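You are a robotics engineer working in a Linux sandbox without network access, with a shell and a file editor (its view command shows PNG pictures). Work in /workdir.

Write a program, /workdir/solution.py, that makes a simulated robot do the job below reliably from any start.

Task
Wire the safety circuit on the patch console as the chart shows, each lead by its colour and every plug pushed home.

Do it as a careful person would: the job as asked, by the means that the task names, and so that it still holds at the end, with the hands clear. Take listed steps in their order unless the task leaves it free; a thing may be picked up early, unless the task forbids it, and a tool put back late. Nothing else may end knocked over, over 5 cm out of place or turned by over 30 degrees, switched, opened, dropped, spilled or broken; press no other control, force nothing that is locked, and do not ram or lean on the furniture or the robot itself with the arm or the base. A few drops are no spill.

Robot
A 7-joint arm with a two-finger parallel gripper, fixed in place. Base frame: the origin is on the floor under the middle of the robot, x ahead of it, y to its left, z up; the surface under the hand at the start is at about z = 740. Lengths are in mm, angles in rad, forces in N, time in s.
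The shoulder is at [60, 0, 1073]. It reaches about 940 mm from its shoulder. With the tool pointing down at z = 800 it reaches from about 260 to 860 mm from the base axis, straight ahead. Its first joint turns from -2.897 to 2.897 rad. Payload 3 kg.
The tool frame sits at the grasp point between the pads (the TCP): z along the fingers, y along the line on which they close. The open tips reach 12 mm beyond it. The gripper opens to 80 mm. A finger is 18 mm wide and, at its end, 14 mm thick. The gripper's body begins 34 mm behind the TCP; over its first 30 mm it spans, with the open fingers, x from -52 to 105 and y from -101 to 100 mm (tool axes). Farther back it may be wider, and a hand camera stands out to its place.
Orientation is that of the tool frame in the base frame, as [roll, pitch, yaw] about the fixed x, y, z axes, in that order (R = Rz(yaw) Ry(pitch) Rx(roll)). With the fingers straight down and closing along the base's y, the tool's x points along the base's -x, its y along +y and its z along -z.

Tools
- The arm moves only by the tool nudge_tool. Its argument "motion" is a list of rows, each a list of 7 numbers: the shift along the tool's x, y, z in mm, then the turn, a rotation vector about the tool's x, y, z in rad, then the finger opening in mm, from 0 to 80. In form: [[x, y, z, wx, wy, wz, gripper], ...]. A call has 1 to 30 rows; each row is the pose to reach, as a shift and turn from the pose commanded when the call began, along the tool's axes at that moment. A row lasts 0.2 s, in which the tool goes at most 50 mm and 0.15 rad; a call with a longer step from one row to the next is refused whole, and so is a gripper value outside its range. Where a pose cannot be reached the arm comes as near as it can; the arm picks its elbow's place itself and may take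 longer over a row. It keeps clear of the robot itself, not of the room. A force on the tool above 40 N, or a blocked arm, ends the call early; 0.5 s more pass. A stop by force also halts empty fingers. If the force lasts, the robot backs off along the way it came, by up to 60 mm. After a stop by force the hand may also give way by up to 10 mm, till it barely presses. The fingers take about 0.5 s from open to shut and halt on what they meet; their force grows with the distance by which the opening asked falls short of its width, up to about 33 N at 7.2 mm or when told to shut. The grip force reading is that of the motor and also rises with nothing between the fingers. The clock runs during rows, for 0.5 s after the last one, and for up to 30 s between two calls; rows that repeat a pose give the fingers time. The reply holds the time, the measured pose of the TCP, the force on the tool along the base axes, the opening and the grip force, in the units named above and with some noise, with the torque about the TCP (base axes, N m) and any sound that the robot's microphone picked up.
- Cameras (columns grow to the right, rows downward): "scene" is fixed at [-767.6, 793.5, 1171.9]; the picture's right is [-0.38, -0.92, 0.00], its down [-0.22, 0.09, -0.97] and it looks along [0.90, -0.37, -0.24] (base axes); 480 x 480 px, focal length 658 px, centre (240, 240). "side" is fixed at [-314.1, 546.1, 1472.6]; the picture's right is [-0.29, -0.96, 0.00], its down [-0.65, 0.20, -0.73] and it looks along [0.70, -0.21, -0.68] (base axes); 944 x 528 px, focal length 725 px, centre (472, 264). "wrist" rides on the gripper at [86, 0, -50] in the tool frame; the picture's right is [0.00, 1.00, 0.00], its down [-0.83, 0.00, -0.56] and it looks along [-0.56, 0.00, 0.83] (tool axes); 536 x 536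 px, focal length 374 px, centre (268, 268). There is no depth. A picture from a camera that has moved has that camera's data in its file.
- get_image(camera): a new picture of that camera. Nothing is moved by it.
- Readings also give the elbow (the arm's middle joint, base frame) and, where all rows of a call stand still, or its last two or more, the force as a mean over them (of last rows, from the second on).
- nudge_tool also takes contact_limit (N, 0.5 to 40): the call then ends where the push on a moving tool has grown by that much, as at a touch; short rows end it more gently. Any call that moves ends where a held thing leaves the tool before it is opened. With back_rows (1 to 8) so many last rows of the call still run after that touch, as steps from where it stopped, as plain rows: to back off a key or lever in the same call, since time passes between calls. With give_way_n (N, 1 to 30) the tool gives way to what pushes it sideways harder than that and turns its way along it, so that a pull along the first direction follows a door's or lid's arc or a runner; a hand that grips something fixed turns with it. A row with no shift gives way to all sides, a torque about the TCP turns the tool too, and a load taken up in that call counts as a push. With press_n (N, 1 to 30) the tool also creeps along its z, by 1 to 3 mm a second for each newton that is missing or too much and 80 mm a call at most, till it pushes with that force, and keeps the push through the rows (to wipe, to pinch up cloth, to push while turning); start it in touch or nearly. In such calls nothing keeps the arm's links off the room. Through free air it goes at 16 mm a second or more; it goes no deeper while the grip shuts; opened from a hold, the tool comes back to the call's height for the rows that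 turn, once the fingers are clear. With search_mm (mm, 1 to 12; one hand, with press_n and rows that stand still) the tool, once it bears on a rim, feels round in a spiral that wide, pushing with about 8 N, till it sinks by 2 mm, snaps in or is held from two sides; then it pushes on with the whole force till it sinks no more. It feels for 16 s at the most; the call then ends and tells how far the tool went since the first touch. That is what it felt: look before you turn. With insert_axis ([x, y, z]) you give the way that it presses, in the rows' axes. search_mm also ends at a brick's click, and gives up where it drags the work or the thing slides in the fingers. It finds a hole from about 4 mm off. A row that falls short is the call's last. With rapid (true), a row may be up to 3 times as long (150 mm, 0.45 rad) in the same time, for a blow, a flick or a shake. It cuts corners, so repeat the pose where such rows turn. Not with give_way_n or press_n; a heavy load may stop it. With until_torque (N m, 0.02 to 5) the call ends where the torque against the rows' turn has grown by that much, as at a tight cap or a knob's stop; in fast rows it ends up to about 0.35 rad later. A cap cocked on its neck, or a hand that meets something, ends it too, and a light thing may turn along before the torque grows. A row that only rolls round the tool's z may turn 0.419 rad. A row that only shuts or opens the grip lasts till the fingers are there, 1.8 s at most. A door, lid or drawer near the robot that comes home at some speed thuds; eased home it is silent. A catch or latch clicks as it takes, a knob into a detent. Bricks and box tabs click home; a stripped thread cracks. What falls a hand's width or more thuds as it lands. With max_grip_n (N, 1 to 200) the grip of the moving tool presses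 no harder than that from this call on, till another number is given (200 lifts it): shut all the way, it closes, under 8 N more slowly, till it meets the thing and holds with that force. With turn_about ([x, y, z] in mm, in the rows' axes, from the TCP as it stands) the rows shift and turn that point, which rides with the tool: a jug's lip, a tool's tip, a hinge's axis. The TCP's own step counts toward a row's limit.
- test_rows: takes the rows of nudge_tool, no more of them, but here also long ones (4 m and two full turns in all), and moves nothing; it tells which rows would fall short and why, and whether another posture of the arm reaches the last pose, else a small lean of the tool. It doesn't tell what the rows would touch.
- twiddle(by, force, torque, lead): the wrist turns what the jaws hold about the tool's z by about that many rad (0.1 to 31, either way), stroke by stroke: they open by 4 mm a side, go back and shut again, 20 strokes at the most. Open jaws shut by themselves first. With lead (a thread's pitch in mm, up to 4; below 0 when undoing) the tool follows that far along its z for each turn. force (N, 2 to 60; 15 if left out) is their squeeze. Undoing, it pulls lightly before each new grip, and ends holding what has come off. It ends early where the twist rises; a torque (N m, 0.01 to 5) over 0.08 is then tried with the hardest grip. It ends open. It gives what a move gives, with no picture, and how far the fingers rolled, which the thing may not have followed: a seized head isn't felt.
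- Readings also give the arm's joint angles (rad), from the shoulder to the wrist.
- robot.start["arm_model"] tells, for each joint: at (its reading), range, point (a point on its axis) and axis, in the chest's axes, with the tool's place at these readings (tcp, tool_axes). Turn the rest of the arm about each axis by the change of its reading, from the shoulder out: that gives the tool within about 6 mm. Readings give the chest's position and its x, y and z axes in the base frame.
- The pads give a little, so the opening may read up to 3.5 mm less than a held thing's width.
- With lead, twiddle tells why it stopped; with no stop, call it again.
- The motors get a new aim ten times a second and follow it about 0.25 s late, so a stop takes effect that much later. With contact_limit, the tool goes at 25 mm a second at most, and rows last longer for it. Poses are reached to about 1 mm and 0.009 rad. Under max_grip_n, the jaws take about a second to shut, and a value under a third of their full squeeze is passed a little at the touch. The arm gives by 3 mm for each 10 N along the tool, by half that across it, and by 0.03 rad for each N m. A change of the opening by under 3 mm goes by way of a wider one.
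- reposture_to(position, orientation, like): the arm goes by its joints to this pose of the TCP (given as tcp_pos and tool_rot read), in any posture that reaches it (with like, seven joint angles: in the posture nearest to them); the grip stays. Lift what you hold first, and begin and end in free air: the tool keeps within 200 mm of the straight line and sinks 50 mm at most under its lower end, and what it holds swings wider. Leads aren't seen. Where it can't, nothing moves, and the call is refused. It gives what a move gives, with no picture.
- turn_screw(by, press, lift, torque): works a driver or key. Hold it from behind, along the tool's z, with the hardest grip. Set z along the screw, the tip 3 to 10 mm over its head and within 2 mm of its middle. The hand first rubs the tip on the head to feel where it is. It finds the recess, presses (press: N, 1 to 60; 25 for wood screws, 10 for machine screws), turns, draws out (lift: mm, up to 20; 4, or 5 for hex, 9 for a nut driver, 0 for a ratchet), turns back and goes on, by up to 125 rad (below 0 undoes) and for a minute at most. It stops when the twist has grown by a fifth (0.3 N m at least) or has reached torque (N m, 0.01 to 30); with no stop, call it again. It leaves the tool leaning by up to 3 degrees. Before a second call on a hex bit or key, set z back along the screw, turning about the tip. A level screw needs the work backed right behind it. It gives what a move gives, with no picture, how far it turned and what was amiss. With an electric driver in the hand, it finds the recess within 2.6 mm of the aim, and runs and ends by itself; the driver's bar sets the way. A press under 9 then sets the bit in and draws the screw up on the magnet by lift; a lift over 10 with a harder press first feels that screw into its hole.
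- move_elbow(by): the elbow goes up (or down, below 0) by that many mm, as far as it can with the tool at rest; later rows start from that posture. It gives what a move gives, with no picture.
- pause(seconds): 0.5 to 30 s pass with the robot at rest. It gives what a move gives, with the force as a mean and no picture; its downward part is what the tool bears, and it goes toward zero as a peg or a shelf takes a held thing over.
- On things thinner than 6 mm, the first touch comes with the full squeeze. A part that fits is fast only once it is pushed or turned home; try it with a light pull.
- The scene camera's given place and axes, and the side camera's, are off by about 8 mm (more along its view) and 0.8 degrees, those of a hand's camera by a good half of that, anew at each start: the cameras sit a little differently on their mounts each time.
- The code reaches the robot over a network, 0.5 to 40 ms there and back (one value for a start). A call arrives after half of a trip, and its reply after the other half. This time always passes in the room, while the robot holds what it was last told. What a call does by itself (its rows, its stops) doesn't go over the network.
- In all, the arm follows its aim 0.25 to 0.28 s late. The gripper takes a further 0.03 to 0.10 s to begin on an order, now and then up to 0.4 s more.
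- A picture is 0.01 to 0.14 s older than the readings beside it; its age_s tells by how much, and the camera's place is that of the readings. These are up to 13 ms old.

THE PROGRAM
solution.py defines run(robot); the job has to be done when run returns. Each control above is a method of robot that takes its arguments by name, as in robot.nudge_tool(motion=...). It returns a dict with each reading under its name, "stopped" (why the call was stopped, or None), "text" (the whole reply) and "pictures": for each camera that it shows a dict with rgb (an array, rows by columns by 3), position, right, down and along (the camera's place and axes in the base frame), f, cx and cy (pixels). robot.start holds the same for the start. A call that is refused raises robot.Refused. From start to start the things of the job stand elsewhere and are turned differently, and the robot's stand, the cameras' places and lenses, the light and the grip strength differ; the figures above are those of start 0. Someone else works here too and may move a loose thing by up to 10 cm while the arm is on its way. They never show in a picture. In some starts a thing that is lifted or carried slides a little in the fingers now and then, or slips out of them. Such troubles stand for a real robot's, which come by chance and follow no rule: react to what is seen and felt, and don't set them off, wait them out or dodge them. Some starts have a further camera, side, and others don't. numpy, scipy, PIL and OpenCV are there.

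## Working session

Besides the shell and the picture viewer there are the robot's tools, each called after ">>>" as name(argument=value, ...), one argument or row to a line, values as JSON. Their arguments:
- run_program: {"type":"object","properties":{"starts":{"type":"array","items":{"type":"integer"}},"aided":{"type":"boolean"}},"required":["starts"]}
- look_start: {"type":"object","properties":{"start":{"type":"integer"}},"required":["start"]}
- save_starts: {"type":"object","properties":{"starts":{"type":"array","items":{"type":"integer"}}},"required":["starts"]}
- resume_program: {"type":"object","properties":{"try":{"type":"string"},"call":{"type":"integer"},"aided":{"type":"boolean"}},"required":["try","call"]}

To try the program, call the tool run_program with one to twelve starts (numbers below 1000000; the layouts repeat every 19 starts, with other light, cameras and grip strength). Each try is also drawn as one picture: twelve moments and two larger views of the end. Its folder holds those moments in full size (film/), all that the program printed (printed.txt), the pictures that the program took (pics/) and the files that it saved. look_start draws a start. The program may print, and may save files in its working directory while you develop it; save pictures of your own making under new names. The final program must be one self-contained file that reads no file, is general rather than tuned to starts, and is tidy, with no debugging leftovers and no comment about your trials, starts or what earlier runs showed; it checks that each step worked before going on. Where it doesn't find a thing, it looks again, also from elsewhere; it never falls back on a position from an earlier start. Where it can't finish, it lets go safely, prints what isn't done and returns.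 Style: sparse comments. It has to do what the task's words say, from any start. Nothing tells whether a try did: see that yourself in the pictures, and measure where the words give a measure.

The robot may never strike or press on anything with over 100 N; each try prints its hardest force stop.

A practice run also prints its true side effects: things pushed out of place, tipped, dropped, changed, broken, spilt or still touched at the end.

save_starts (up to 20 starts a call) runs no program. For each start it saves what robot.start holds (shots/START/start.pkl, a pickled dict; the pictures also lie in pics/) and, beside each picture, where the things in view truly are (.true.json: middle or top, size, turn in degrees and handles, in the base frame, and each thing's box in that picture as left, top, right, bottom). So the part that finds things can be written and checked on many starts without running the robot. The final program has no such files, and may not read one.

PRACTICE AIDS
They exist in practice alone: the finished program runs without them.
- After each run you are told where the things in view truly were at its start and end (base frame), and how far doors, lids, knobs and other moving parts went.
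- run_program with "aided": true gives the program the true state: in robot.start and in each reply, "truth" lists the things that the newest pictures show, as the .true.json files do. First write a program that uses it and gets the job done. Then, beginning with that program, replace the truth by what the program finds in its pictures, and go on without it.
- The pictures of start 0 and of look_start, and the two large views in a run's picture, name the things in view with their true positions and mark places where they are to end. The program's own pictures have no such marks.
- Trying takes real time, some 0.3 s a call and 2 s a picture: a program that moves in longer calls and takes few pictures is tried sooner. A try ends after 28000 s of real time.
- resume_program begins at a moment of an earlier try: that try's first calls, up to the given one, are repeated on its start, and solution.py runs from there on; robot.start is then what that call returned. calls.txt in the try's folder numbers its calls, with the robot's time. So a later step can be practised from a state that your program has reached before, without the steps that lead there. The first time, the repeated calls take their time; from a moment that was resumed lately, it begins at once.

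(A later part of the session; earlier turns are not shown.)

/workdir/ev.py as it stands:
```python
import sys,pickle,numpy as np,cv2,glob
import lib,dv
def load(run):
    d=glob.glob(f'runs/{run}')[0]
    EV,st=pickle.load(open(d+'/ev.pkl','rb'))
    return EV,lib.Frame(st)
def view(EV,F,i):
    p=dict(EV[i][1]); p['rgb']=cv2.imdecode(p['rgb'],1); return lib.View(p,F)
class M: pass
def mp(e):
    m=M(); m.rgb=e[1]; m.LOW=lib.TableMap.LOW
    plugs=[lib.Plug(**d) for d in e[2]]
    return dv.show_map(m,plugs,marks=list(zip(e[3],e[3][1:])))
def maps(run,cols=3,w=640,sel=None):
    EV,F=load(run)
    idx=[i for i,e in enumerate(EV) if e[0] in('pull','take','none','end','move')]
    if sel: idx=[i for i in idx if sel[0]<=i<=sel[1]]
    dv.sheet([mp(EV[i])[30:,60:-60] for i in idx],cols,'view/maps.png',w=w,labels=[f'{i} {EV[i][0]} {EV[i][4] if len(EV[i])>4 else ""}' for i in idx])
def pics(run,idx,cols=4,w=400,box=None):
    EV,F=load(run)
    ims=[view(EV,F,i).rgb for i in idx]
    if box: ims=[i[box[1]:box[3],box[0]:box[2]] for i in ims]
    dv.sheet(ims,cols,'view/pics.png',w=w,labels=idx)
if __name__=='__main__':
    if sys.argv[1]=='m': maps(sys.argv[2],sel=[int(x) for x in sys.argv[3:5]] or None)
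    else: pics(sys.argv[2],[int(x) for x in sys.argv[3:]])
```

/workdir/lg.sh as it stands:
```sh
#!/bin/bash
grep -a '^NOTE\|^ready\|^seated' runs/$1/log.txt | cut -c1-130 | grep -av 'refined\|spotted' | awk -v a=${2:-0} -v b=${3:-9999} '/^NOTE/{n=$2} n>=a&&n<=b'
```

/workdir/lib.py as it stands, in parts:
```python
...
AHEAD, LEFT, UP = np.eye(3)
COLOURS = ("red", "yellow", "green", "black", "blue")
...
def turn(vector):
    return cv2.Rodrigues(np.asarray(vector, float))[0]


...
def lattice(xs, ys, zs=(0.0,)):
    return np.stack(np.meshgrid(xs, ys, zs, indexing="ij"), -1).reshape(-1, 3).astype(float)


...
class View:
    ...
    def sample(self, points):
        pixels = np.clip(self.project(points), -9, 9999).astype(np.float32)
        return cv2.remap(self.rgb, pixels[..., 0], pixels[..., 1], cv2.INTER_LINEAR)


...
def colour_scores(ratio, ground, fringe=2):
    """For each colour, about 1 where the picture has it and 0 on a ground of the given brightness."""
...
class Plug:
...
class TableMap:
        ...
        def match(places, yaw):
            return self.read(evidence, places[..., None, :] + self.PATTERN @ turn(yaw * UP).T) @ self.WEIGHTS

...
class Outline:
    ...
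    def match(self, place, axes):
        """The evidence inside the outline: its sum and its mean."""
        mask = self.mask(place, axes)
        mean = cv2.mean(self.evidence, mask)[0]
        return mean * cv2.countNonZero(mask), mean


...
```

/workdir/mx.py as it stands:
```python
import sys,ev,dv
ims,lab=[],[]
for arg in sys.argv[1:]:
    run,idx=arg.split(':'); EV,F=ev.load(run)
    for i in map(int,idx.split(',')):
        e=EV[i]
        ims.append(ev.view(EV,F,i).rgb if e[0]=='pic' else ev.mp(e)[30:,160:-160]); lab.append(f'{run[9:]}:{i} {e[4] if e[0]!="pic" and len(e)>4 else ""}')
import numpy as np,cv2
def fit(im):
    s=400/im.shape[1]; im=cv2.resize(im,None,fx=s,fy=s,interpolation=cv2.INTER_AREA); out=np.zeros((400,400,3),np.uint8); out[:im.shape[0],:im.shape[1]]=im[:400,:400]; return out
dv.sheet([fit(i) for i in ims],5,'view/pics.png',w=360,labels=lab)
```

View /workdir/view/pics.png

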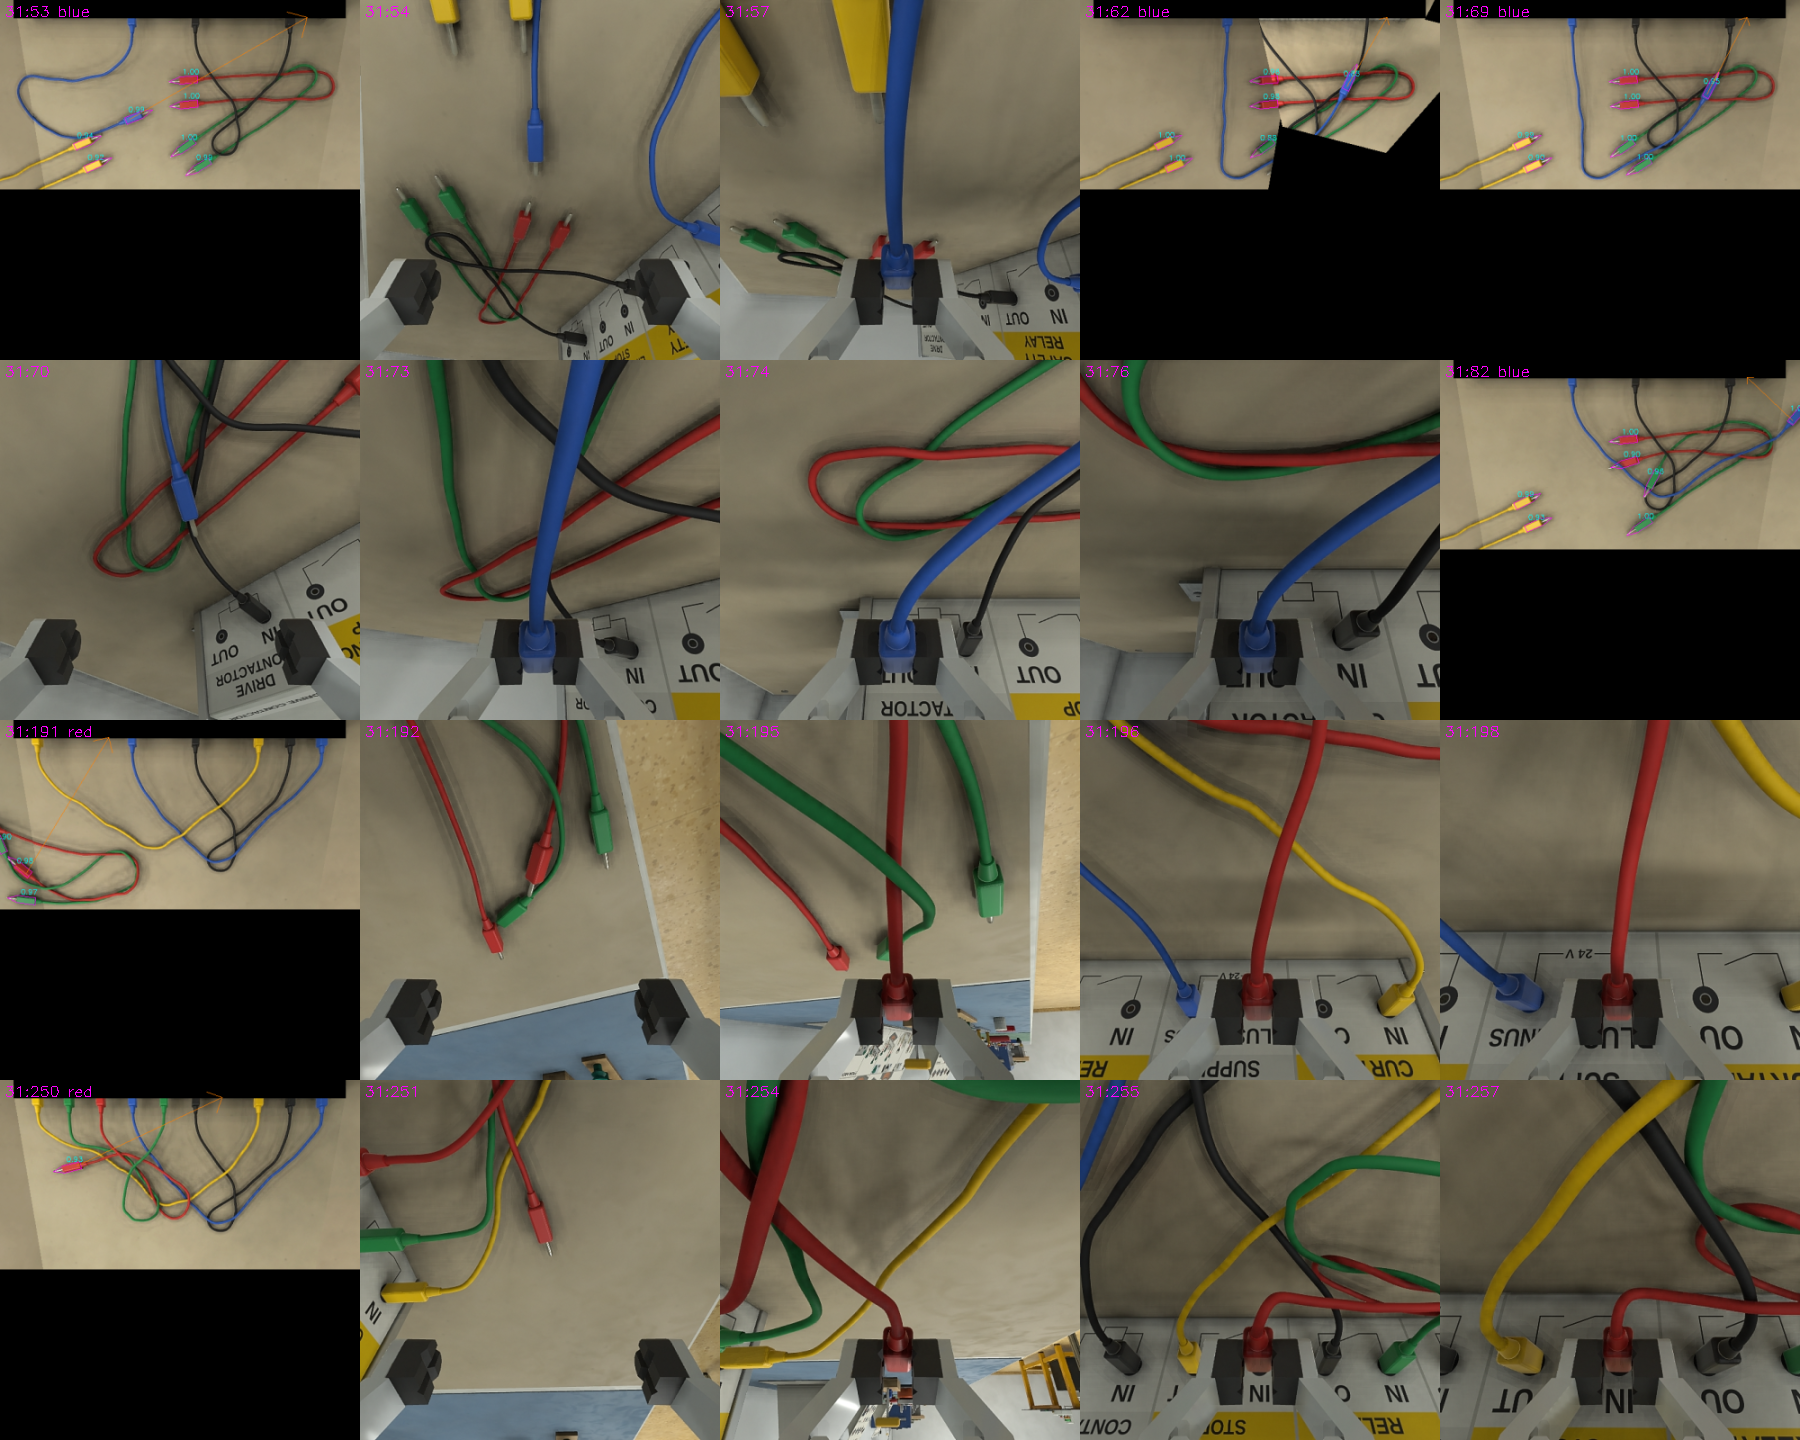

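```bash
cd /workdir && grep -a -A26 '  pic 57' runs/013_start31/log.txt | cut -c1-330 | sed 's/np.float64//g; s/  */ /g'; ./lg.sh 013_start33 | grep -v '^ready\|^seated' | awk '{printf "%s; ", $0}' | sed 's/NOTE //g; s/heard: //g; s/  */ /g'; python ev.py m 013_start33 0 330
```

```text
 pic 57
 . go t=282.4 [-182. 107. 78.3] y=-67 t=25.1 e=[ 0.4 -0.1 0.3] 0.1 F=[-0.1 0.4 -0.8] w=10.8 q=[-0.42 -0.64 1.97 2.69 0.47 0.4 1.51] 
 . go t=293.5 [-118. -145.6 75. ] y=-15 t=16.3 e=[-19. 69.3 -3. ] 15.3 F=[-0.1 -0.1 0.2] w=10.8 q=[-2.51 -0.28 2.88 2.67 -0.96 -0.13 0.84] ['out of reach, approached as far as the arm can: row 8 (row 8: joint 3 at its end (1 is at the shoulder); short by 38.0 mm and 0.14 rad)']
NOTE 58 trouble the lead is caught
 . go t=294.3 [-118. -145.4 78. ] y=-15 t=16.5 e=[ 0. 0.1 -0. ] 0.3 F=[0.7 0.4 0.2] w=10.8 q=[-2.5 -0.27 2.88 2.67 -0.95 -0.13 0.83] 
 . go t=295.0 [-120.7 -148. 78. ] y=-15 t=16.6 e=[ 93.3 112. -0. ] 14.8 F=[ 0.6 -0.5 -0.1] w=10.8 q=[-2.52 -0.27 2.88 2.68 -0.95 -0.13 0.81] ['out of reach, approached as far as the arm can: row 1 (row 1: joint 3 at its end (1 is at the shoulder); short by 34.0 mm and 0.07 rad)']
 . go t=295.9 [-129.7 -147. 79. ] y=-15 t=16.6 e=[0.3 0.9 1. ] 0.1 F=[-0.8 -0.9 0.1] w=10.8 q=[-2.45 -0.25 2.8 2.7 -0.96 -0.15 0.82] 
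 . go t=299.6 [-132.3 -146.1 23.7] y=-15 t=16.8 e=[-2.6 0.9 3.7] 0.5 F=[-0.1 1.5 3. ] w=10.8 q=[-2.15 -0.53 2.56 2.67 -0.8 -0.39 0.78] ["stopped in row 15: the force on the tool changed by as much as was asked; the commanded pose now lies on the row's line, as far along as the tool got"]
 . go t=300.8 [-130.9 -147. 22.8] y=-15 t=16.5 e=[ 1.4 -0.8 -0.9] 0.3 F=[-0.4 0.2 0.5] w=23.0 q=[-2.18 -0.53 2.58 2.66 -0.82 -0.39 0.79] 
 . go t=303.3 [-143.7 -142.8 71.2] y=-15 t=16.6 e=[ 1.3 0.5 -0.8] 0.1 F=[-0.1 0.6 -0.1] w=23.0 q=[-2.24 -0.29 2.6 2.74 -0.93 -0.23 0.81] 
 . go t=306.8 [-143.6 -142. 123.5] y=-15 t=11.9 e=[ 0.1 0.8 -126.5] 11.9 F=[-1.5 -0.2 0.2] w=23.0 q=[-1.67 -0.51 1.97 2.39 -2.08 -0.57 2.09] ['out of reach, approached as far as the arm can: row 2 (row 2: joint 6, 7 at its end (1 is at the shoulder); short by 19.0 mm and 0.035 rad)']
 . go t=308.1 [-143.6 -143.3 124. ] y=-14 t=11.9 e=[ -31.6 76.7 -166. ] 34.9 F=[0.3 0.3 0.4] w=80.0 q=[-1.67 -0.51 1.98 2.39 -2.08 -0.57 2.08] ['out of reach, approached as far as the arm can: row 1 (row 1: joint 6, 7 at its end (1 is at the shoulder); short by 37.0 mm and 0.122 rad)']
 pic 59
 . go t=308.8 [-143.7 -142.2 125.1] y=-14 t=11.9 e=[ -31.7 -142.2 -164.9] 34.9 F=[-0.6 0.1 -0.3] w=80.0 q=[-1.66 -0.51 1.97 2.39 -2.08 -0.57 2.09] ['out of reach, approached as far as the arm can: row 1 (row 1: joint 6, 7 at its end (1 is at the shoulder); short by 36.0 mm and 0.105 rad)']
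 pic 60
 . reposture t=313.2 [-143.4 -141.9 124.8] y=-14 t=12.2 e=[ 0.3 0.3 -0.3] 0.0 F=[ 0.4 -0.1 -0.5] w=80.0 q=[ 0.26 0. 0.29 2.83 -0.03 0.1 0.04] 
 . go t=315.9 [-113. 219.3 290.7] y=-0 t=-20.3 e=[-1. -0.7 0.7] 0.3 F=[-0.3 0.1 0.2] w=80.0 q=[0.64 0.11 0.66 2.03 0.11 1.34 0.48] 
 pic 61
order [('blue', (-748.0), set()), ('yellow', (263.0), set()), ('red', (449.0), {'green', 'blue'}), ('green', (486.0), {'red', 'blue'})]
ready blue [(68, [-109.0, -152.0], 0.88)]
NOTE 62 take blue
 . go t=319.8 [-117.1 -148.3 126.7] y=-39 t=4.5 e=[ 0. -0.1 -3.3] 0.5 F=[-0.4 0.4 0.1] w=80.0 q=[ 0.23 0.06 0.3 2.66 -0.15 0.35 0.57] 
 pic 63
NOTE 64 refined [-13.67 2.77 0. ] -5.5 0.96
NOTE 65 trouble the plug has moved
 . go t=325.4 [-117.1 -146.8 250.2] y=-39 t=-0.0 e=[0. 1.6 0.2] 0.2 F=[-0.2 0.5 -0.9] w=80.0 q=[ 0.26 -0.23 0.29 2.54 0.09 0.82 0.39] 
 . go t=327.3 [-113.4 -221. 289.6] y=0 t=-20.2 e=[-1.4 -1. -0.4] 0.3 F=[-0.1 -0.1 -0.7] w=80.0 q=[ 0.24 -0.02 0.2 2.15 -0.12 1.34 -0.3 ] 
9 move black; 18 move red; 27 take red; 30 trouble the plug has moved; 34 move red; 43 move red; 49 trouble the cable has slipped out; 53 take red; 57 trouble the plug isn't square in the fingers; 61 take red; 64 trouble the plug is covered; 68 move red; 77 take red; 80 trouble the plug has moved; 84 take blue; 92 pushed [-26.15 -0.43 10.77] snap; 96 take blue; 101 trouble the lead is caught; 105 move blue; 114 take blue; 122 search; 123 pushed [-30.03 -0.65 14.57] snap; 127 take yellow; 135 pushed [-25.91 -0.67 11.57] snap; 139 take yellow; 144 trouble the lead is caught; 148 take yellow; 156 pushed [-24.7 -0.69 11.47] snap; 160 move green; 169 take green; 177 pushed [-23.8 -0.48 11.17] snap; 181 take green; 189 pushed [-24.11 -0.3 11.87] snap; 193 move black; 202 take black; 210 pushed [-25.53 -0.53 10.87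] snap; 214 take black; 222 pushed [-24.93 -0.7 11.07] snap; 226 take red; 229 trouble the plug has moved; 233 take red; 236 trouble the plug has moved; 240 move red; 249 move red; 258 take red; 266 pushed [-24.44 -0.63 11.07] snap; 270 move red; 279 take red; 287 search; 288 pushed [-25.97 -0.33 10.07] snap; 292 none; 295 end; 
```

View /workdir/view/maps.png

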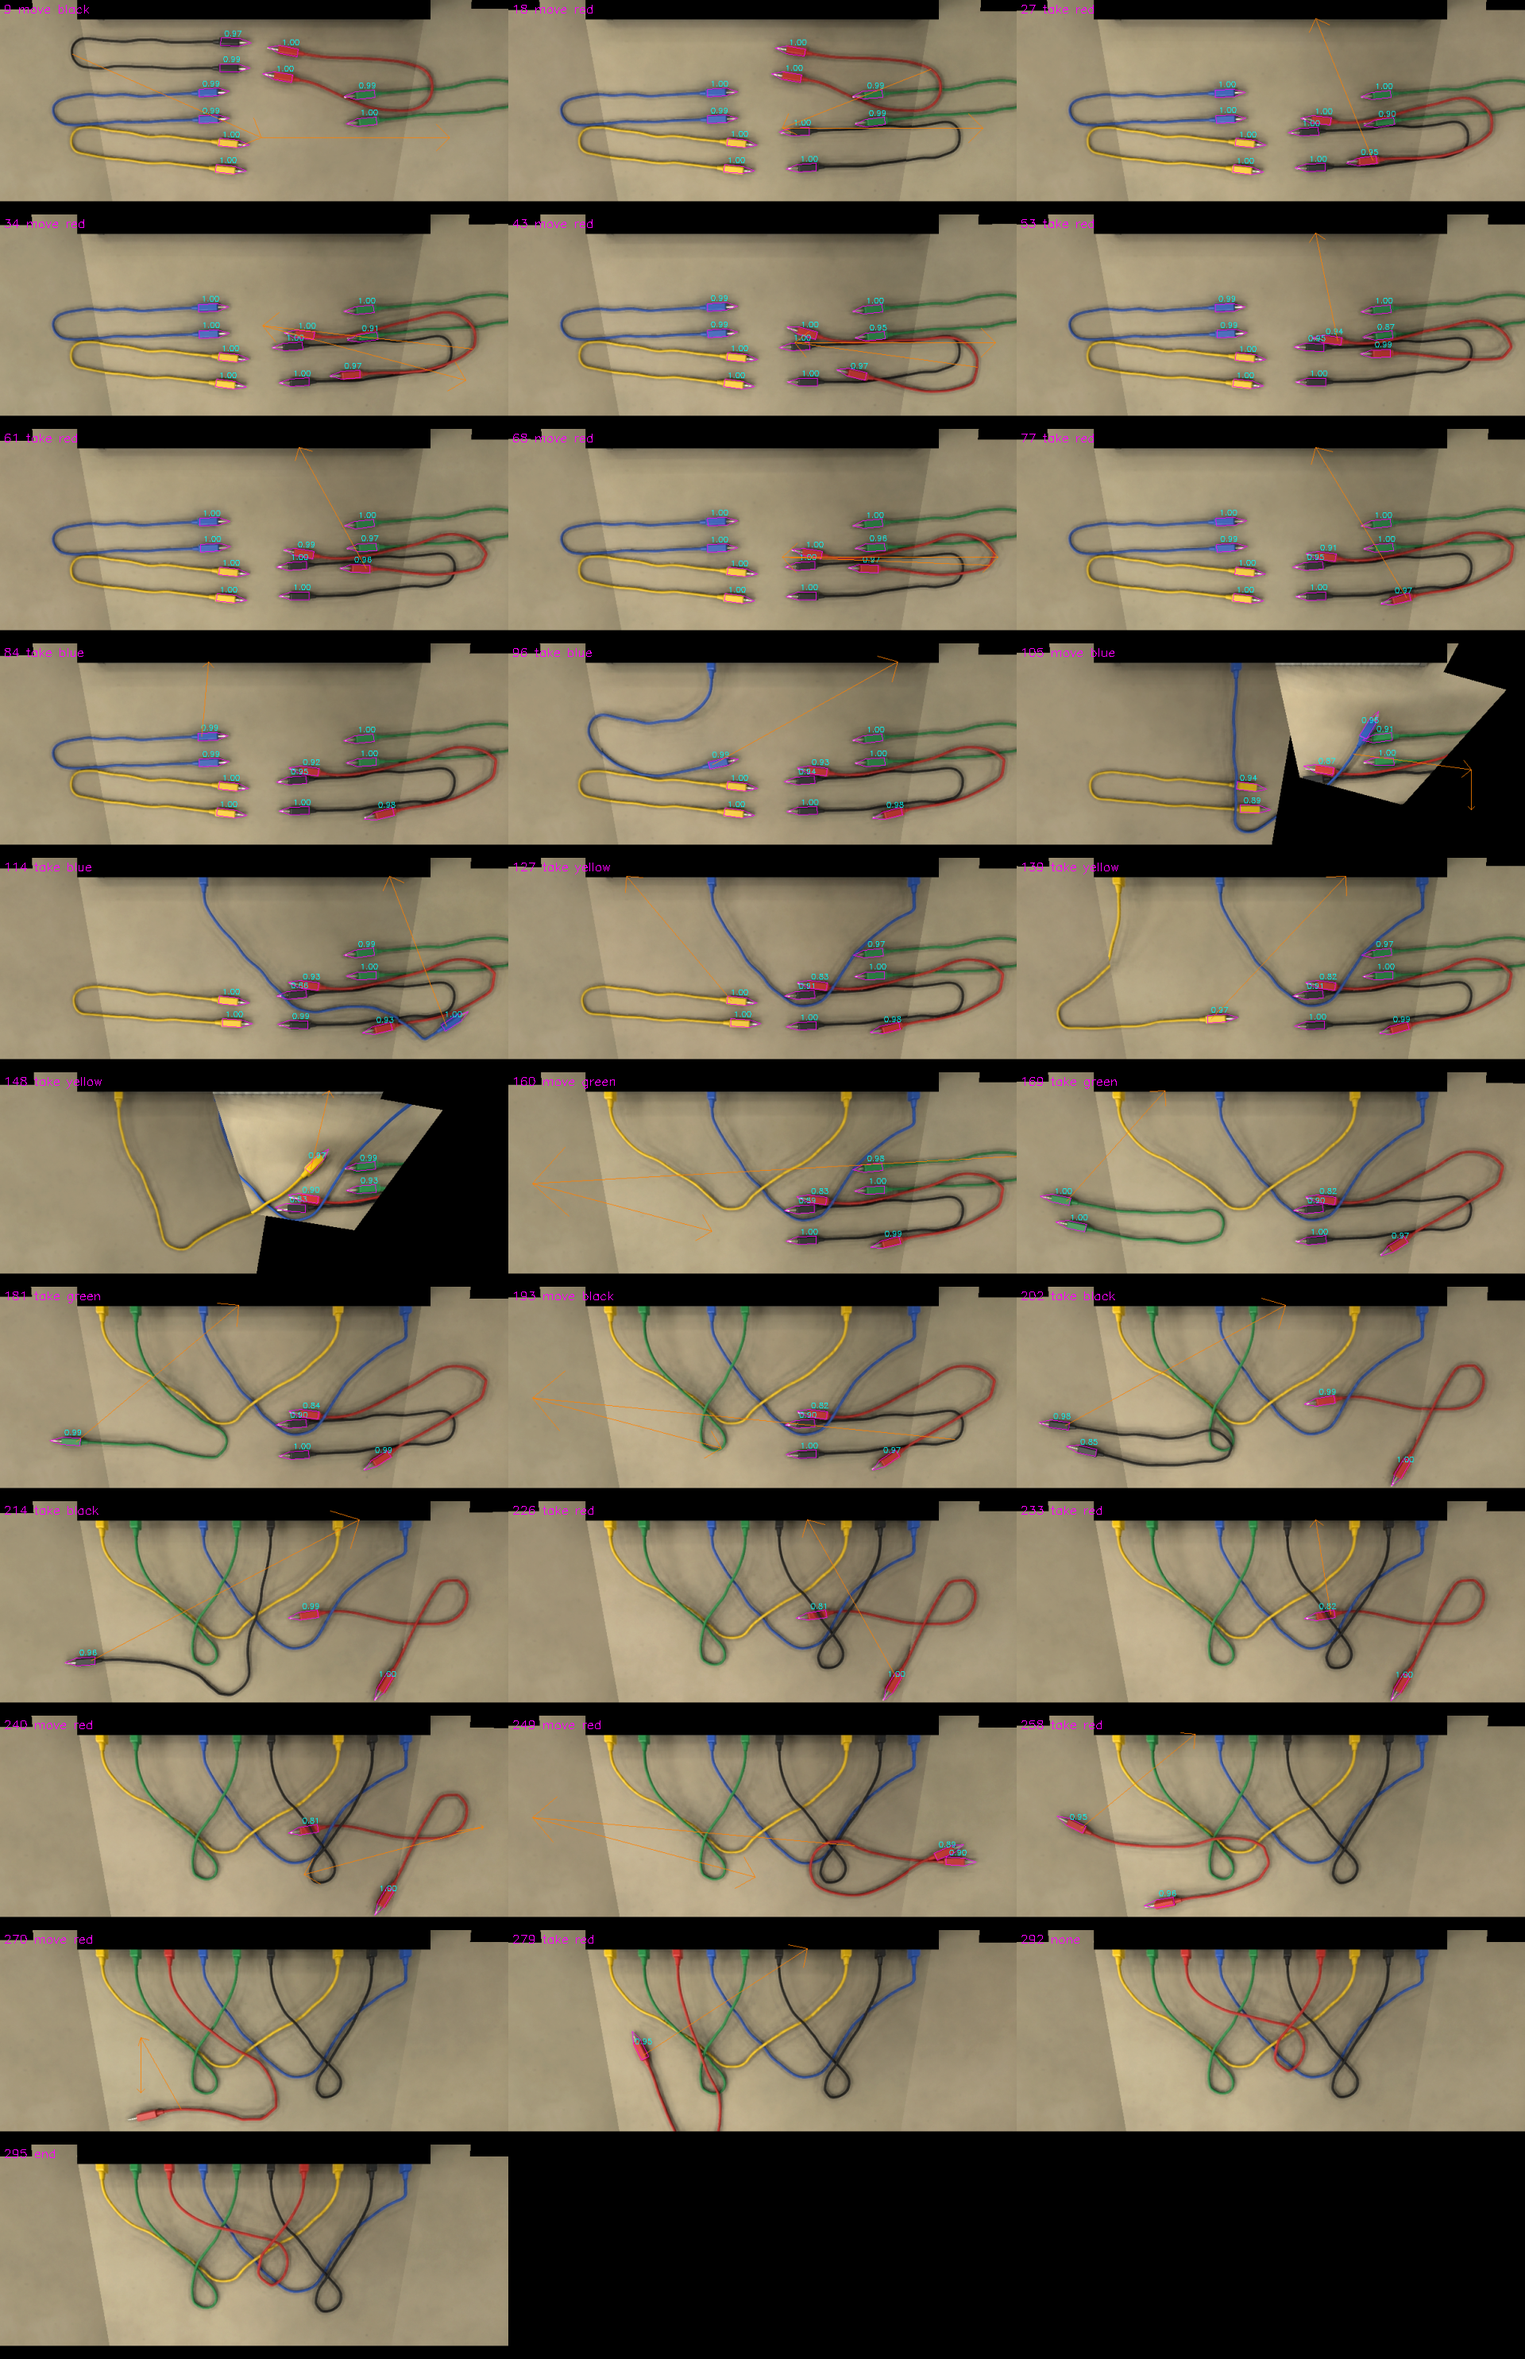

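```bash
cd /workdir && f=runs/013_start33/log.txt; s() { grep -a -A$2 "NOTE $1 " $f | grep -av '^order\|^ready\|^laying\|^pinch\|^grip' | sed 's/np.float64//g; s/  */ /g; s/F=\[[^]]*\]//; s/out of reach, approached as far as the arm can://' | cut -c1-230; }; s 96 16; s 27 4; s 77 4; s 226 4; s 233 4; python - <<'EOF'
import pickle,numpy as np
s=pickle.load(open('shots/0/start.pkl','rb'))
print(np.round(s['arm_model']['range'],2))
EOF
grep -n "move_elbow" -r old/*/*.py old/*.py *.py 2>/dev/null | head -5
```

```text
NOTE 96 take blue
 . go t=569.8 [-165.1 78.9 128.5] y=-78 t=4.8 e=[-0.8 0.2 -1.5] 0.3  w=80.0 q=[ 0.78 -0.03 0.34 2.73 -0.17 0.45 1.84] 
 pic 97
NOTE 98 refined [-0.86 0.2 0. ] 0.7 0.90
 . go t=573.1 [-170.3 98.1 61.9] y=-77 t=25.1 e=[-0.3 -1.2 -0.1] 0.4  w=19.1 q=[-0.54 -0.68 2.05 2.62 0.51 0.47 1.61] 
 . go t=574.5 [-167.2 86.4 32.5] y=-77 t=24.8 e=[-0.4 0.7 0.5] 0.6  w=19.1 q=[-0.69 -0.72 2.19 2.61 0.57 0.37 1.57] 
 . go t=575.4 [-166.6 85.2 32.5] y=-77 t=25.0 e=[ 0.2 -0.4 0.5] 0.2  w=19.1 q=[-0.69 -0.72 2.19 2.6 0.57 0.38 1.57] 
 . go t=577.0 [-164.7 80.6 20.5] y=-77 t=25.0 e=[0.9 0.3 0.5] 0.1  w=19.1 q=[-0.74 -0.74 2.24 2.59 0.59 0.35 1.55] 
 . go t=578.5 [-165.4 78.8 16.9] y=-77 t=25.0 e=[-0.2 -0.1 -0.1] 0.1  w=19.1 q=[-0.76 -0.74 2.26 2.59 0.6 0.34 1.54] 
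 . go t=579.9 [-165.4 78.8 16.9] y=-77 t=25.0 e=[0. 0. 0.] 0.1  w=11.1 q=[-0.76 -0.74 2.26 2.59 0.6 0.34 1.54] 
 pic 99
 . go t=582.4 [-170.7 99.4 61.3] y=-77 t=25.0 e=[-0.6 0.1 -0.7] 0.1  w=11.1 q=[-0.54 -0.69 2.05 2.62 0.52 0.47 1.61] 
 pic 100
 . go t=583.7 [-170. 99.7 77.8] y=-77 t=25.0 e=[ 0.8 0.4 -0.2] 0.2  w=11.1 q=[-0.49 -0.65 1.98 2.63 0.44 0.5 1.65] 
 . go t=594.5 [-115.5 -150.4 78.7] y=-17 t=16.6 e=[-16.5 66.1 0.7] 16.9  w=11.1 q=[-2.48 -0.26 2.86 2.68 -0.86 -0.13 0.78] [' row 9 (row 9: joint 3 at its end (1 is at the shoulder); short by 10.0 mm and 0.035 rad)']
NOTE 101 trouble the lead is caught
NOTE 27 take red
 . go t=186.5 [-224.8 -163.4 128.6] y=96 t=5.2 e=[ 1.3 -0.4 -1.4] 0.2  w=79.8 q=[ 1.05 -0.22 -0.71 2.9 -0.14 0.46 -1.98] 
 pic 28
NOTE 29 refined [2.03 0.23 0. ] -1.1 0.32
NOTE 30 trouble the plug has moved
NOTE 77 take red
 . go t=505.7 [-240.2 -217. 129.8] y=104 t=5.1 e=[-0.5 -0.3 -0.2] 0.3  w=79.7 q=[ 0.69 -0.16 -0.46 2.87 -0.02 0.48 -2.36] 
 pic 78
NOTE 79 refined [2.49 0.86 0. ] -2.0 0.20
NOTE 80 trouble the plug has moved
NOTE 226 take red
 . go t=1291.7 [-251.1 -213.5 129.1] y=150 t=5.3 e=[ 0.8 1. -0.9] 0.4  w=79.8 q=[ 1.13 -0.26 -0.97 2.86 -0.42 0.56 -2.85] 
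 pic 227
NOTE 228 refined [0.86 2.42 0. ] -1.8 0.34
NOTE 229 trouble the plug has moved
NOTE 233 take red
 . go t=1311.0 [-150.6 -96.6 130. ] y=107 t=5.0 e=[ 0.2 -0.9 -0. ] 0.3  w=79.8 q=[ 0.93 -0.03 -0.28 2.73 0.15 0.48 -2.15] 
 pic 234
NOTE 235 refined [ 1.01 -1.19 0. ] 1.2 0.13
NOTE 236 trouble the plug has moved
[[-2.86  2.86]
 [-1.73  1.73]
 [-2.86  2.86]
 [ 0.1   3.04]
 [-2.86  2.86]
 [-0.58  3.12]
 [-3.65  2.08]]
old/src1/40_arm.py:66:        self.read(self.robot.move_elbow(by=300))
```

```bash
cd /workdir && sed -n 55,75p old/src1/40_arm.py; grep -n " 58[0-9]\.\| 59[0-9]\." runs/013_start33/calls.txt | cut -c1-120 | head; python mx.py 013_start33:28,78,227,234,97; python - <<'EOF'
import ev,lib,numpy as np
EV,F=ev.load('013_start33')
for i in (28,78,227,234,97,25):
    v=ev.view(EV,F,i); print(i,v.tint)
EOF
```

```text
            self.aim, self.aim_axes = batch[-1]
            miss = turn_vector(self.aim_axes.T @ self.axes)
            DBG(self,'go',batch[-1][0],miss)
            if self.reply["stopped"] or norm(self.place - self.aim) > 7 or norm(miss) > 0.04:
                self.aim, self.aim_axes = self.place, self.axes
                return False
            self.aim = self.aim + 0.3 * (self.place - self.aim)
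            self.aim_axes = self.aim_axes @ turn(0.3 * miss)
        return True

    def raise_elbow(self):
        self.read(self.robot.move_elbow(by=300))
        DBG(self,'elbow',self.place,np.zeros(3))

    def look(self):
        picture = self.robot.get_image(camera="wrist")["pictures"]["wrist"]
        LOG.append((picture,self.reply))
        return View(picture, self.mount, self.width)


244:244 582.4 s nudge_tool
245:245 582.5 s get_image
246:246 583.7 s nudge_tool
247:247 594.5 s nudge_tool
248:248 595.3 s nudge_tool
249:249 596.0 s nudge_tool
250:250 597.2 s nudge_tool
28 [133. 125. 105.]
78 [116. 109.  90.]
227 [111. 104.  87.]
234 [129. 122. 102.]
97 [101.  94.  78.]
25 [115. 108.  90.]
```

View /workdir/view/pics.png

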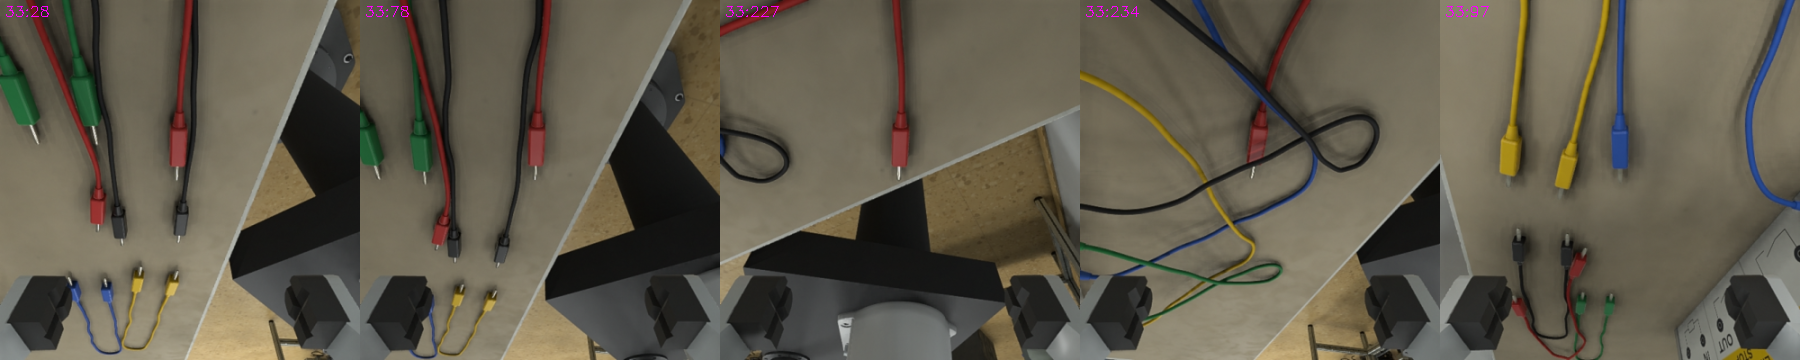

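```bash
cd /workdir && cat > v22.py <<'EOF'
import ev,lib,numpy as np,glob,cv2
from lib import *
np.set_printoptions(precision=2,suppress=True,linewidth=200)
R={c:[] for c in COLOURS}; BG=[]
for d in sorted(glob.glob('runs/01[23]_*')):
    EV,F=ev.load(d[5:])
    for i,e in enumerate(EV):
        if e[0]=='refined':
            v=ev.view(EV,F,i-1); p=Plug(**e[2])
            pts=p.place+6*UP+lattice(np.arange(-10,11,2),np.arange(-3,4,1.5))@turn(p.yaw*UP).T
            ratio=v.sample(pts[None])/v.tint
            ratio=np.median(ratio[0],0)
            s=colour_scores(np.tile(ratio,(9,9,1)),1.0)
            R[p.colour].append([s[c][4,4] for c in COLOURS]+[p.score,*ratio])
    pics=[i for i,e in enumerate(EV) if e[0]=='pic']
    v=ev.view(EV,F,pics[5]); g=lattice(np.arange(-280,-5,2),np.arange(-200,200,2)).reshape(138,200,3)
    r=v.sample(g)/v.tint; s=colour_scores(r,1.0); BG.append([np.percentile(s[c],85) for c in COLOURS[:3]+COLOURS[4:]])
for c in COLOURS:
    a=np.array(R[c]); k=COLOURS.index(c); a=a[np.argsort(a[:,k])]
    print(c,len(a),'own pct',np.percentile(a[:,k],[0,5,25,50,100]),'max others',a[:,:5].max(0)); print(a[:3])
print(np.max(BG,0))
EOF
python v22.py
```

```text
red 36 own pct [0.39 0.52 0.85 0.98 1.  ] max others [1.   0.12 0.   0.   0.  ]
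[[0.39 0.   0.   0.   0.   0.13 0.88 0.5  0.59]
 [0.5  0.   0.   0.   0.   0.2  1.18 0.61 0.72]
 [0.53 0.   0.   0.   0.   0.32 1.09 0.55 0.64]]
yellow 35 own pct [0.98 1.   1.   1.   1.  ] max others [0.12 1.   0.   0.   0.  ]
[[0.08 0.98 0.   0.   0.   0.94 1.33 1.18 0.42]
 [0.08 1.   0.   0.   0.   0.93 1.31 1.16 0.4 ]
 [0.08 1.   0.   0.   0.   0.94 1.55 1.37 0.29]]
green 52 own pct [0.8  0.86 1.   1.   1.  ] max others [0. 0. 1. 0. 0.]
[[0.   0.   0.8  0.   0.   0.85 0.41 0.82 0.65]
 [0.   0.   0.82 0.   0.   0.87 0.42 0.87 0.68]
 [0.   0.   0.85 0.   0.   0.85 0.46 0.96 0.75]]
black 32 own pct [1. 1. 1. 1. 1.] max others [0.  0.  0.  1.  0.2]
[[0.   0.   0.   1.   0.17 0.92 0.41 0.44 0.52]
 [0.   0.   0.   1.   0.18 0.94 0.44 0.47 0.57]
 [0.   0.   0.   1.   0.18 0.92 0.43 0.46 0.56]]
blue 37 own pct [0.37 0.82 0.98 1.   1.  ] max others [0.  0.  0.  0.5 1. ]
[[0.   0.   0.   0.5  0.37 0.   0.68 0.86 1.18]
 [0.   0.   0.   0.   0.75 0.85 0.53 0.73 1.42]
 [0.   0.   0.   0.   0.83 0.88 0.45 0.66 1.36]]
[0.01 0.02 0.02 0.01]
```

```bash
cd /workdir && cat > v23.py <<'EOF'
import re,glob,numpy as np,sys
np.set_printoptions(precision=2,suppress=True,linewidth=200)
for f in sorted(glob.glob('runs/01[123]_*/log.txt')):
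    prev=None; n=0
    for l in open(f,errors='ignore'):
        m=re.match(r'  \. (\w+) t=(\S+) \[(.*?)\] y=(\S+) t=(\S+) .* w=(\S+) q=\[(.*?)\](.*)',l)
        if not m: continue
        q=np.array(m[7].split(),float); cur=(np.array(m[3].split(),float).round(),m[4],m[5],q[:4])
        if prev is not None and abs(q[2])>1.3 and abs(prev[3][2])<=1.3: print(f[5:-8],m[2],*prev,'->',*cur); 
        if 'out of reach' in m[8] and n<1: print('      OOR',f[5:-8],m[2],*cur, m[8][45:120]); n+=1
        prev=cur
EOF
python v23.py
```

```text
011_start0 201.5 [-48. 120.  76.] -0 24.4 [ 1.51  0.47 -0.16  2.39] -> [-49. 120. 247.] -0 0.2 [ 2.54  0.15 -1.44  2.27]
011_start0 870.9 [-285.  255.  134.] -58 5.0 [ 0.82 -0.06  0.87  2.72] -> [-288.  259.   61.] -58 8.0 [-0.4  -0.38  2.25  2.66]
011_start0 944.7 [-224.   -3.   38.] 15 -0.0 [-0.92  1.4   1.27  2.79] -> [-223.   -3.   72.] 15 -0.0 [-0.95  1.39  1.39  2.82]
      OOR 011_start0 945.5 [-223.   -3.   74.] 15 -0.0 [-0.96  1.39  1.4   2.82]  can: row 1 (row 1: the arm would meet the robot's body; short by 33.0 mm a
011_start11 93.2 [-250.   50.  130.] -95 5.0 [-0.07 -0.3   0.73  2.96] -> [-250.   56.   63.] -95 8.1 [-1.3  -0.21  2.03  2.9 ]
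011_start11 165.6 [-167.  -35.  129.] -76 5.3 [-0.2  -0.12  0.43  2.85] -> [-175.  -13.   62.] -77 25.0 [-1.29 -0.68  2.02  2.75]
011_start11 220.4 [-223.   61.  130.] -82 4.9 [ 0.01 -0.19  0.56  2.89] -> [-222.   81.   62.] -82 25.4 [-1.19 -0.49  2.04  2.71]
011_start11 415.1 [-236. -291.  131.] -116 5.0 [-0.62 -0.18  0.05  2.92] -> [-228. -269.   64.] -116 25.1 [-1.88 -0.85  1.98  2.79]
011_start11 590.3 [-229. -267.  131.] -116 4.8 [-0.57 -0.2   0.08  2.94] -> [-216. -250.   61.] -118 25.0 [-1.85 -0.82  1.98  2.77]
011_start11 798.1 [-213. -284.  130.] -87 4.9 [-0.48 -0.14 -0.06  2.89] -> [-209. -260.   62.] -94 25.2 [-1.87 -0.85  2.07  2.77]
011_start11 890.7 [-45.  24.  78.] 0 24.9 [ 0.9   0.48 -0.39  2.3 ] -> [-45.  23. 250.] 0 0.1 [ 1.99  0.31 -1.75  2.35]
011_start11 894.4 [-112.  221.  288.] -0 -20.2 [ 1.75  0.39 -1.27  1.95] -> [-113.    2.  290.] -0 -20.2 [ 2.15  0.32 -1.99  2.27]
011_start4 574.3 [-113. -220.  290.] -0 -20.3 [0.61 0.2  0.06 1.87] -> [-252.  133.  132.] -102 5.2 [-0.48 -0.5   1.95  2.39]
      OOR 011_start4 575.5 [-249.  145.   97.] -101 15.1 [-0.55 -0.71  2.05  2.25]  can: row 2 (row 2: the arm would meet the robot's body; short by 13.0 mm a
011_start9 421.4 [-274.   28.  130.] -99 5.1 [ 0.51 -0.11  0.37  2.82] -> [-269.   48.   64.] -98 25.4 [-0.64 -0.83  1.97  2.64]
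011_start9 825.7 [-164.  142.   65.] -102 7.9 [ 1.51  0.41 -0.39  2.36] -> [-164.  139.  251.] -102 -0.2 [ 2.64  0.76 -1.69  2.29]
012_start11 525.5 [-221. -301.  132.] -96 5.2 [-0.54 -0.14 -0.05  2.88] -> [-218. -278.   63.] -95 25.4 [-1.95 -0.82  2.09  2.78]
012_start11 692.4 [-45.  71.  75.] -0 24.3 [ 0.77  0.45 -0.17  2.45] -> [-44.  73. 248.] -0 -0.0 [ 1.94  0.25 -1.61  2.3 ]
012_start11 695.9 [-113.  220.  290.] 0 -20.0 [ 1.74  0.35 -1.24  1.96] -> [-114.   -1.  288.] -0 -20.0 [ 2.17  0.31 -2.01  2.28]
012_start11 840.6 [-205.  348.  375.] -0 0.2 [-1.02 -1.44  1.1   1.87] -> [-207.  -18.   38.] -0 -0.0 [-1.05 -1.39  1.87  2.77]
012_start11 854.2 [-207.  -17.  252.] -0 0.1 [-0.95 -1.43  1.14  2.75] -> [-112. -219.  292.] 0 -20.2 [-1.84 -1.01  1.32  2.21]
      OOR 012_start11 947.3 [-36. 168. 128.] -0 18.5 [ 0.66  0.61 -0.04  1.72]  can: row 2 (row 2: joint 5, 6 at its end (1 is at the shoulder); short by 
012_start15 338.7 [-227. -251.  129.] -78 5.1 [ 0.23 -0.08  0.28  2.82] -> [-230. -230.   63.] -77 24.8 [-0.97 -0.78  2.11  2.73]
012_start15 532.4 [-229. -191.  130.] -76 4.9 [ 0.47 -0.12  0.2   2.86] -> [-235. -168.   61.] -74 25.1 [-0.76 -0.78  2.09  2.77]
012_start15 668.2 [-133. -367.  373.] 15 -0.0 [ 1.89 -0.78 -1.24  2.08] -> [-228.  -14.   39.] 15 -0.0 [ 2.86 -0.82 -2.    2.6 ]
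012_start15 681.0 [-228.  -14.  251.] 15 -0.0 [ 2.33 -0.93 -1.16  2.62] -> [-112. -220.  290.] 0 -19.8 [ 2.43 -0.85 -1.49  2.01]
      OOR 012_start15 682.8 [-109.   -9.  290.] -0 -19.9 [ 2.86 -0.76 -1.57  1.97]  can: row 6 (row 6: joint 1 at its end (1 is at the shoulder); short by 7.0
012_start18 175.6 [-241. -289.  130.] -124 4.7 [-0.67 -0.18  0.1   2.92] -> [-228. -269.   61.] -123 25.1 [-1.93 -0.81  1.98  2.77]
012_start18 358.6 [-223. -282.  130.] -96 5.0 [-0.52 -0.15 -0.02  2.91] -> [-216. -261.   61.] -105 25.1 [-1.87 -0.86  2.03  2.78]
012_start18 838.3 [-204.   43.  439.] 12 0.0 [-0.41 -0.85  0.59  2.39] -> [-133.  346.  440.] -15 0.0 [-1.06 -0.58  1.57  1.63]
012_start18 875.9 [-230.  -21.  251.] -15 -0.0 [-0.8  -1.3   1.06  2.83] -> [-111. -221.  292.] -0 -20.0 [-1.74 -0.7   1.33  2.24]
012_start18 927.8 [-232.  212.  414.] 20 -0.2 [-0.29 -0.71  0.88  2.24] -> [-190.  369.  416.] 0 0.0 [-0.84 -0.52  1.53  1.76]
012_start18 962.8 [-191.   11.  249.] -0 -0.0 [-0.53 -0.76  0.9   2.76] -> [-112.  219.  290.] 0 -20.2 [-1.38 -0.4   1.85  1.95]
012_start18 1151.7 [-199. -232.  132.] -100 4.8 [-0.41 -0.17  0.03  2.9 ] -> [-197. -211.   62.] -99 25.6 [-1.71 -0.85  2.02  2.78]
013_start22 210.3 [-193. -245.  132.] -88 4.8 [-0.72 -0.15  0.35  2.88] -> [-194. -223.   63.] -88 25.1 [-1.78 -0.81  2.08  2.78]
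013_start22 307.1 [-50.  23.  77.] -0 25.1 [ 0.98  0.49 -0.46  2.32] -> [-50.  23. 250.] 0 0.4 [ 2.02  0.33 -1.78  2.36]
013_start22 310.9 [-111.  221.  290.] -0 -19.9 [ 1.75  0.4  -1.27  1.94] -> [-112.    1.  290.] 0 -19.8 [ 2.13  0.32 -1.98  2.26]
013_start22 367.6 [-48. 169.  78.] 0 25.2 [ 1.42  0.64 -0.67  2.31] -> [-48. 169. 251.] 0 -0.4 [ 1.82  0.43 -1.38  2.14]
013_start22 370.9 [-112.  222.  291.] 0 -20.0 [ 1.76  0.4  -1.28  1.94] -> [-112.   -2.  290.] 0 -20.0 [ 2.13  0.33 -1.98  2.26]
013_start22 450.7 [-61. -98. 342.] -30 0.1 [ 1.28 -0.66 -1.1   2.3 ] -> [-229. -387.   38.] -30 0.1 [ 1.01 -0.84 -2.02  2.54]
013_start22 464.0 [-229. -386.  252.] -30 0.1 [ 0.48 -0.86 -1.2   2.57] -> [-111. -220.  291.] -0 -19.9 [ 1.21 -0.56 -1.31  2.23]
      OOR 013_start22 919.7 [-237. -116.   54.] -15 0.1 [-0.77  0.1   0.51  3.  ]  can: row 1 (row 1: the arm would meet the robot's body; short by 16.0 mm a
013_start22 1318.3 [-47.  71.  78.] 0 25.4 [ 1.05  0.52 -0.44  2.31] -> [-46.  70. 250.] -0 0.1 [ 1.96  0.25 -1.64  2.3 ]
013_start22 1321.6 [-114.  218.  291.] 0 -20.2 [ 1.73  0.35 -1.24  1.96] -> [-114.    2.  290.] -0 -20.1 [ 2.17  0.31 -2.01  2.27]
013_start22 1560.5 [-193.   99.   72.] 0 25.1 [ 1.77  0.52 -0.83  2.54] -> [-192.   98.  249.] 0 0.2 [ 2.52  0.87 -2.    2.62]
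013_start22 1631.0 [-194.   99.   72.] 0 25.2 [ 1.71  0.5  -0.8   2.51] -> [-194.   99.  248.] 0 -0.1 [ 2.56  0.82 -2.02  2.63]
013_start22 1779.1 [-192.   98.   72.] -0 25.1 [ 1.74  0.51 -0.81  2.53] -> [-193.   96.  248.] 0 0.1 [ 2.51  0.89 -1.99  2.63]
013_start22 1854.9 [-193.  100.   72.] -0 25.0 [ 1.69  0.45 -1.    2.9 ] -> [-195.   99.  253.] 0 0.3 [ 2.77  0.62 -2.21  2.66]
013_start22 1858.5 [-113.  222.  291.] 0 -20.0 [ 1.75  0.39 -1.27  1.94] -> [-114.    1.  289.] 0 -20.0 [ 2.15  0.32 -1.99  2.27]
013_start22 2095.4 [-48. -24.  77.] 0 25.5 [ 0.81  0.45 -0.42  2.31] -> [-48. -23. 250.] -0 -0.3 [ 1.81  0.69 -1.73  2.34]
013_start31 173.2 [-232. -284.  130.] -106 4.9 [ 0.18 -0.05 -0.06  2.78] -> [-225. -262.   63.] -105 25.6 [-1.43 -0.71  2.11  2.73]
013_start31 272.3 [-172.   87.  129.] -68 5.0 [ 0.99 -0.04  0.15  2.75] -> [-179.  106.   62.] -68 25.3 [-0.5  -0.67  2.06  2.67]
      OOR 013_start31 293.5 [-118. -146.   75.] -15 16.3 [-2.51 -0.28  2.88  2.67]  can: row 8 (row 8: joint 3 at its end (1 is at the shoulder); short by 38.
013_start31 381.0 [ -88. -300.   72.] -0 24.9 [-0.43  0.53  0.46  2.42] -> [ -88. -300.  250.] -0 0.0 [-1.22  0.29  1.53  2.26]
013_start31 447.1 [-112.  220.  289.] 0 -20.3 [1.02 0.1  0.27 2.02] -> [-297.  337.  132.] -56 4.9 [-0.18 -0.25  2.04  2.52]
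013_start31 577.1 [-159.  209.  417.] 14 0.1 [ 0.18 -0.64  0.96  2.16] -> [-46. 362. 415.] -30 -0.1 [-0.68 -0.66  1.77  1.48]
013_start31 983.6 [-229.   89.  128.] -49 5.0 [ 0.74 -0.2   0.52  2.93] -> [-250.   77.   62.] -49 7.8 [-0.49 -0.36  2.08  2.88]
013_start33 10.4 [-75.  -1. 120.] 0 18.0 [0.08 0.22 0.64 2.59] -> [-110. -110.  171.] 25 10.0 [-1.19  0.41  1.69  2.67]
013_start33 573.1 [-165.   79.  128.] -78 4.8 [ 0.78 -0.03  0.34  2.73] -> [-170.   98.   62.] -77 25.1 [-0.54 -0.68  2.05  2.62]
      OOR 013_start33 594.5 [-116. -150.   79.] -17 16.6 [-2.48 -0.26  2.86  2.68]  can: row 9 (row 9: joint 3 at its end (1 is at the shoulder); short by 10.
013_start33 715.6 [ -52. -217.   81.] 0 23.9 [-0.02  0.44  0.24  2.43] -> [ -52. -215.  249.] 0 0.2 [-1.08  0.21  1.56  2.29]
013_start33 732.5 [-198.   50.  130.] -96 4.8 [ 0.76 -0.13  0.34  2.85] -> [-196.   70.   63.] -96 24.9 [-0.51 -0.69  1.99  2.65]
013_start33 786.0 [-227.   94.  129.] -87 5.0 [ 0.71 -0.18  0.57  2.89] -> [-229.  117.   61.] -88 25.2 [-0.47 -0.5   2.04  2.7 ]
```

```bash
cd /workdir && cp -r src old/src_013 && cat > solution.py <<'EOF'
import numpy as np
from scipy.spatial.transform import Rotation
def run(robot):
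    def show(t,r): print(t,r['clock'],r['tcp_pos'],r['joint angles'],r['elbow'],r['wrist_force'],[l for l in r['text'].split('\n') if 'elbow' in l or 'reach' in l])
    r=robot.start; show('start',r)
    R=Rotation.from_euler('xyz',r['tool_rot']).as_matrix()
    up=R.T@np.array([0,0,60.]); a=np.radians(25)
    r=robot.nudge_tool(motion=[[*(up*t),0,-a*t,0,0] for t in (0.25,0.5,0.75,1)]); show('up',r); print(r['tool_rot'])
    for _ in range(2):
        r=robot.move_elbow(by=300); show('elbow',r)
EOF
```

```text
(no output)
```

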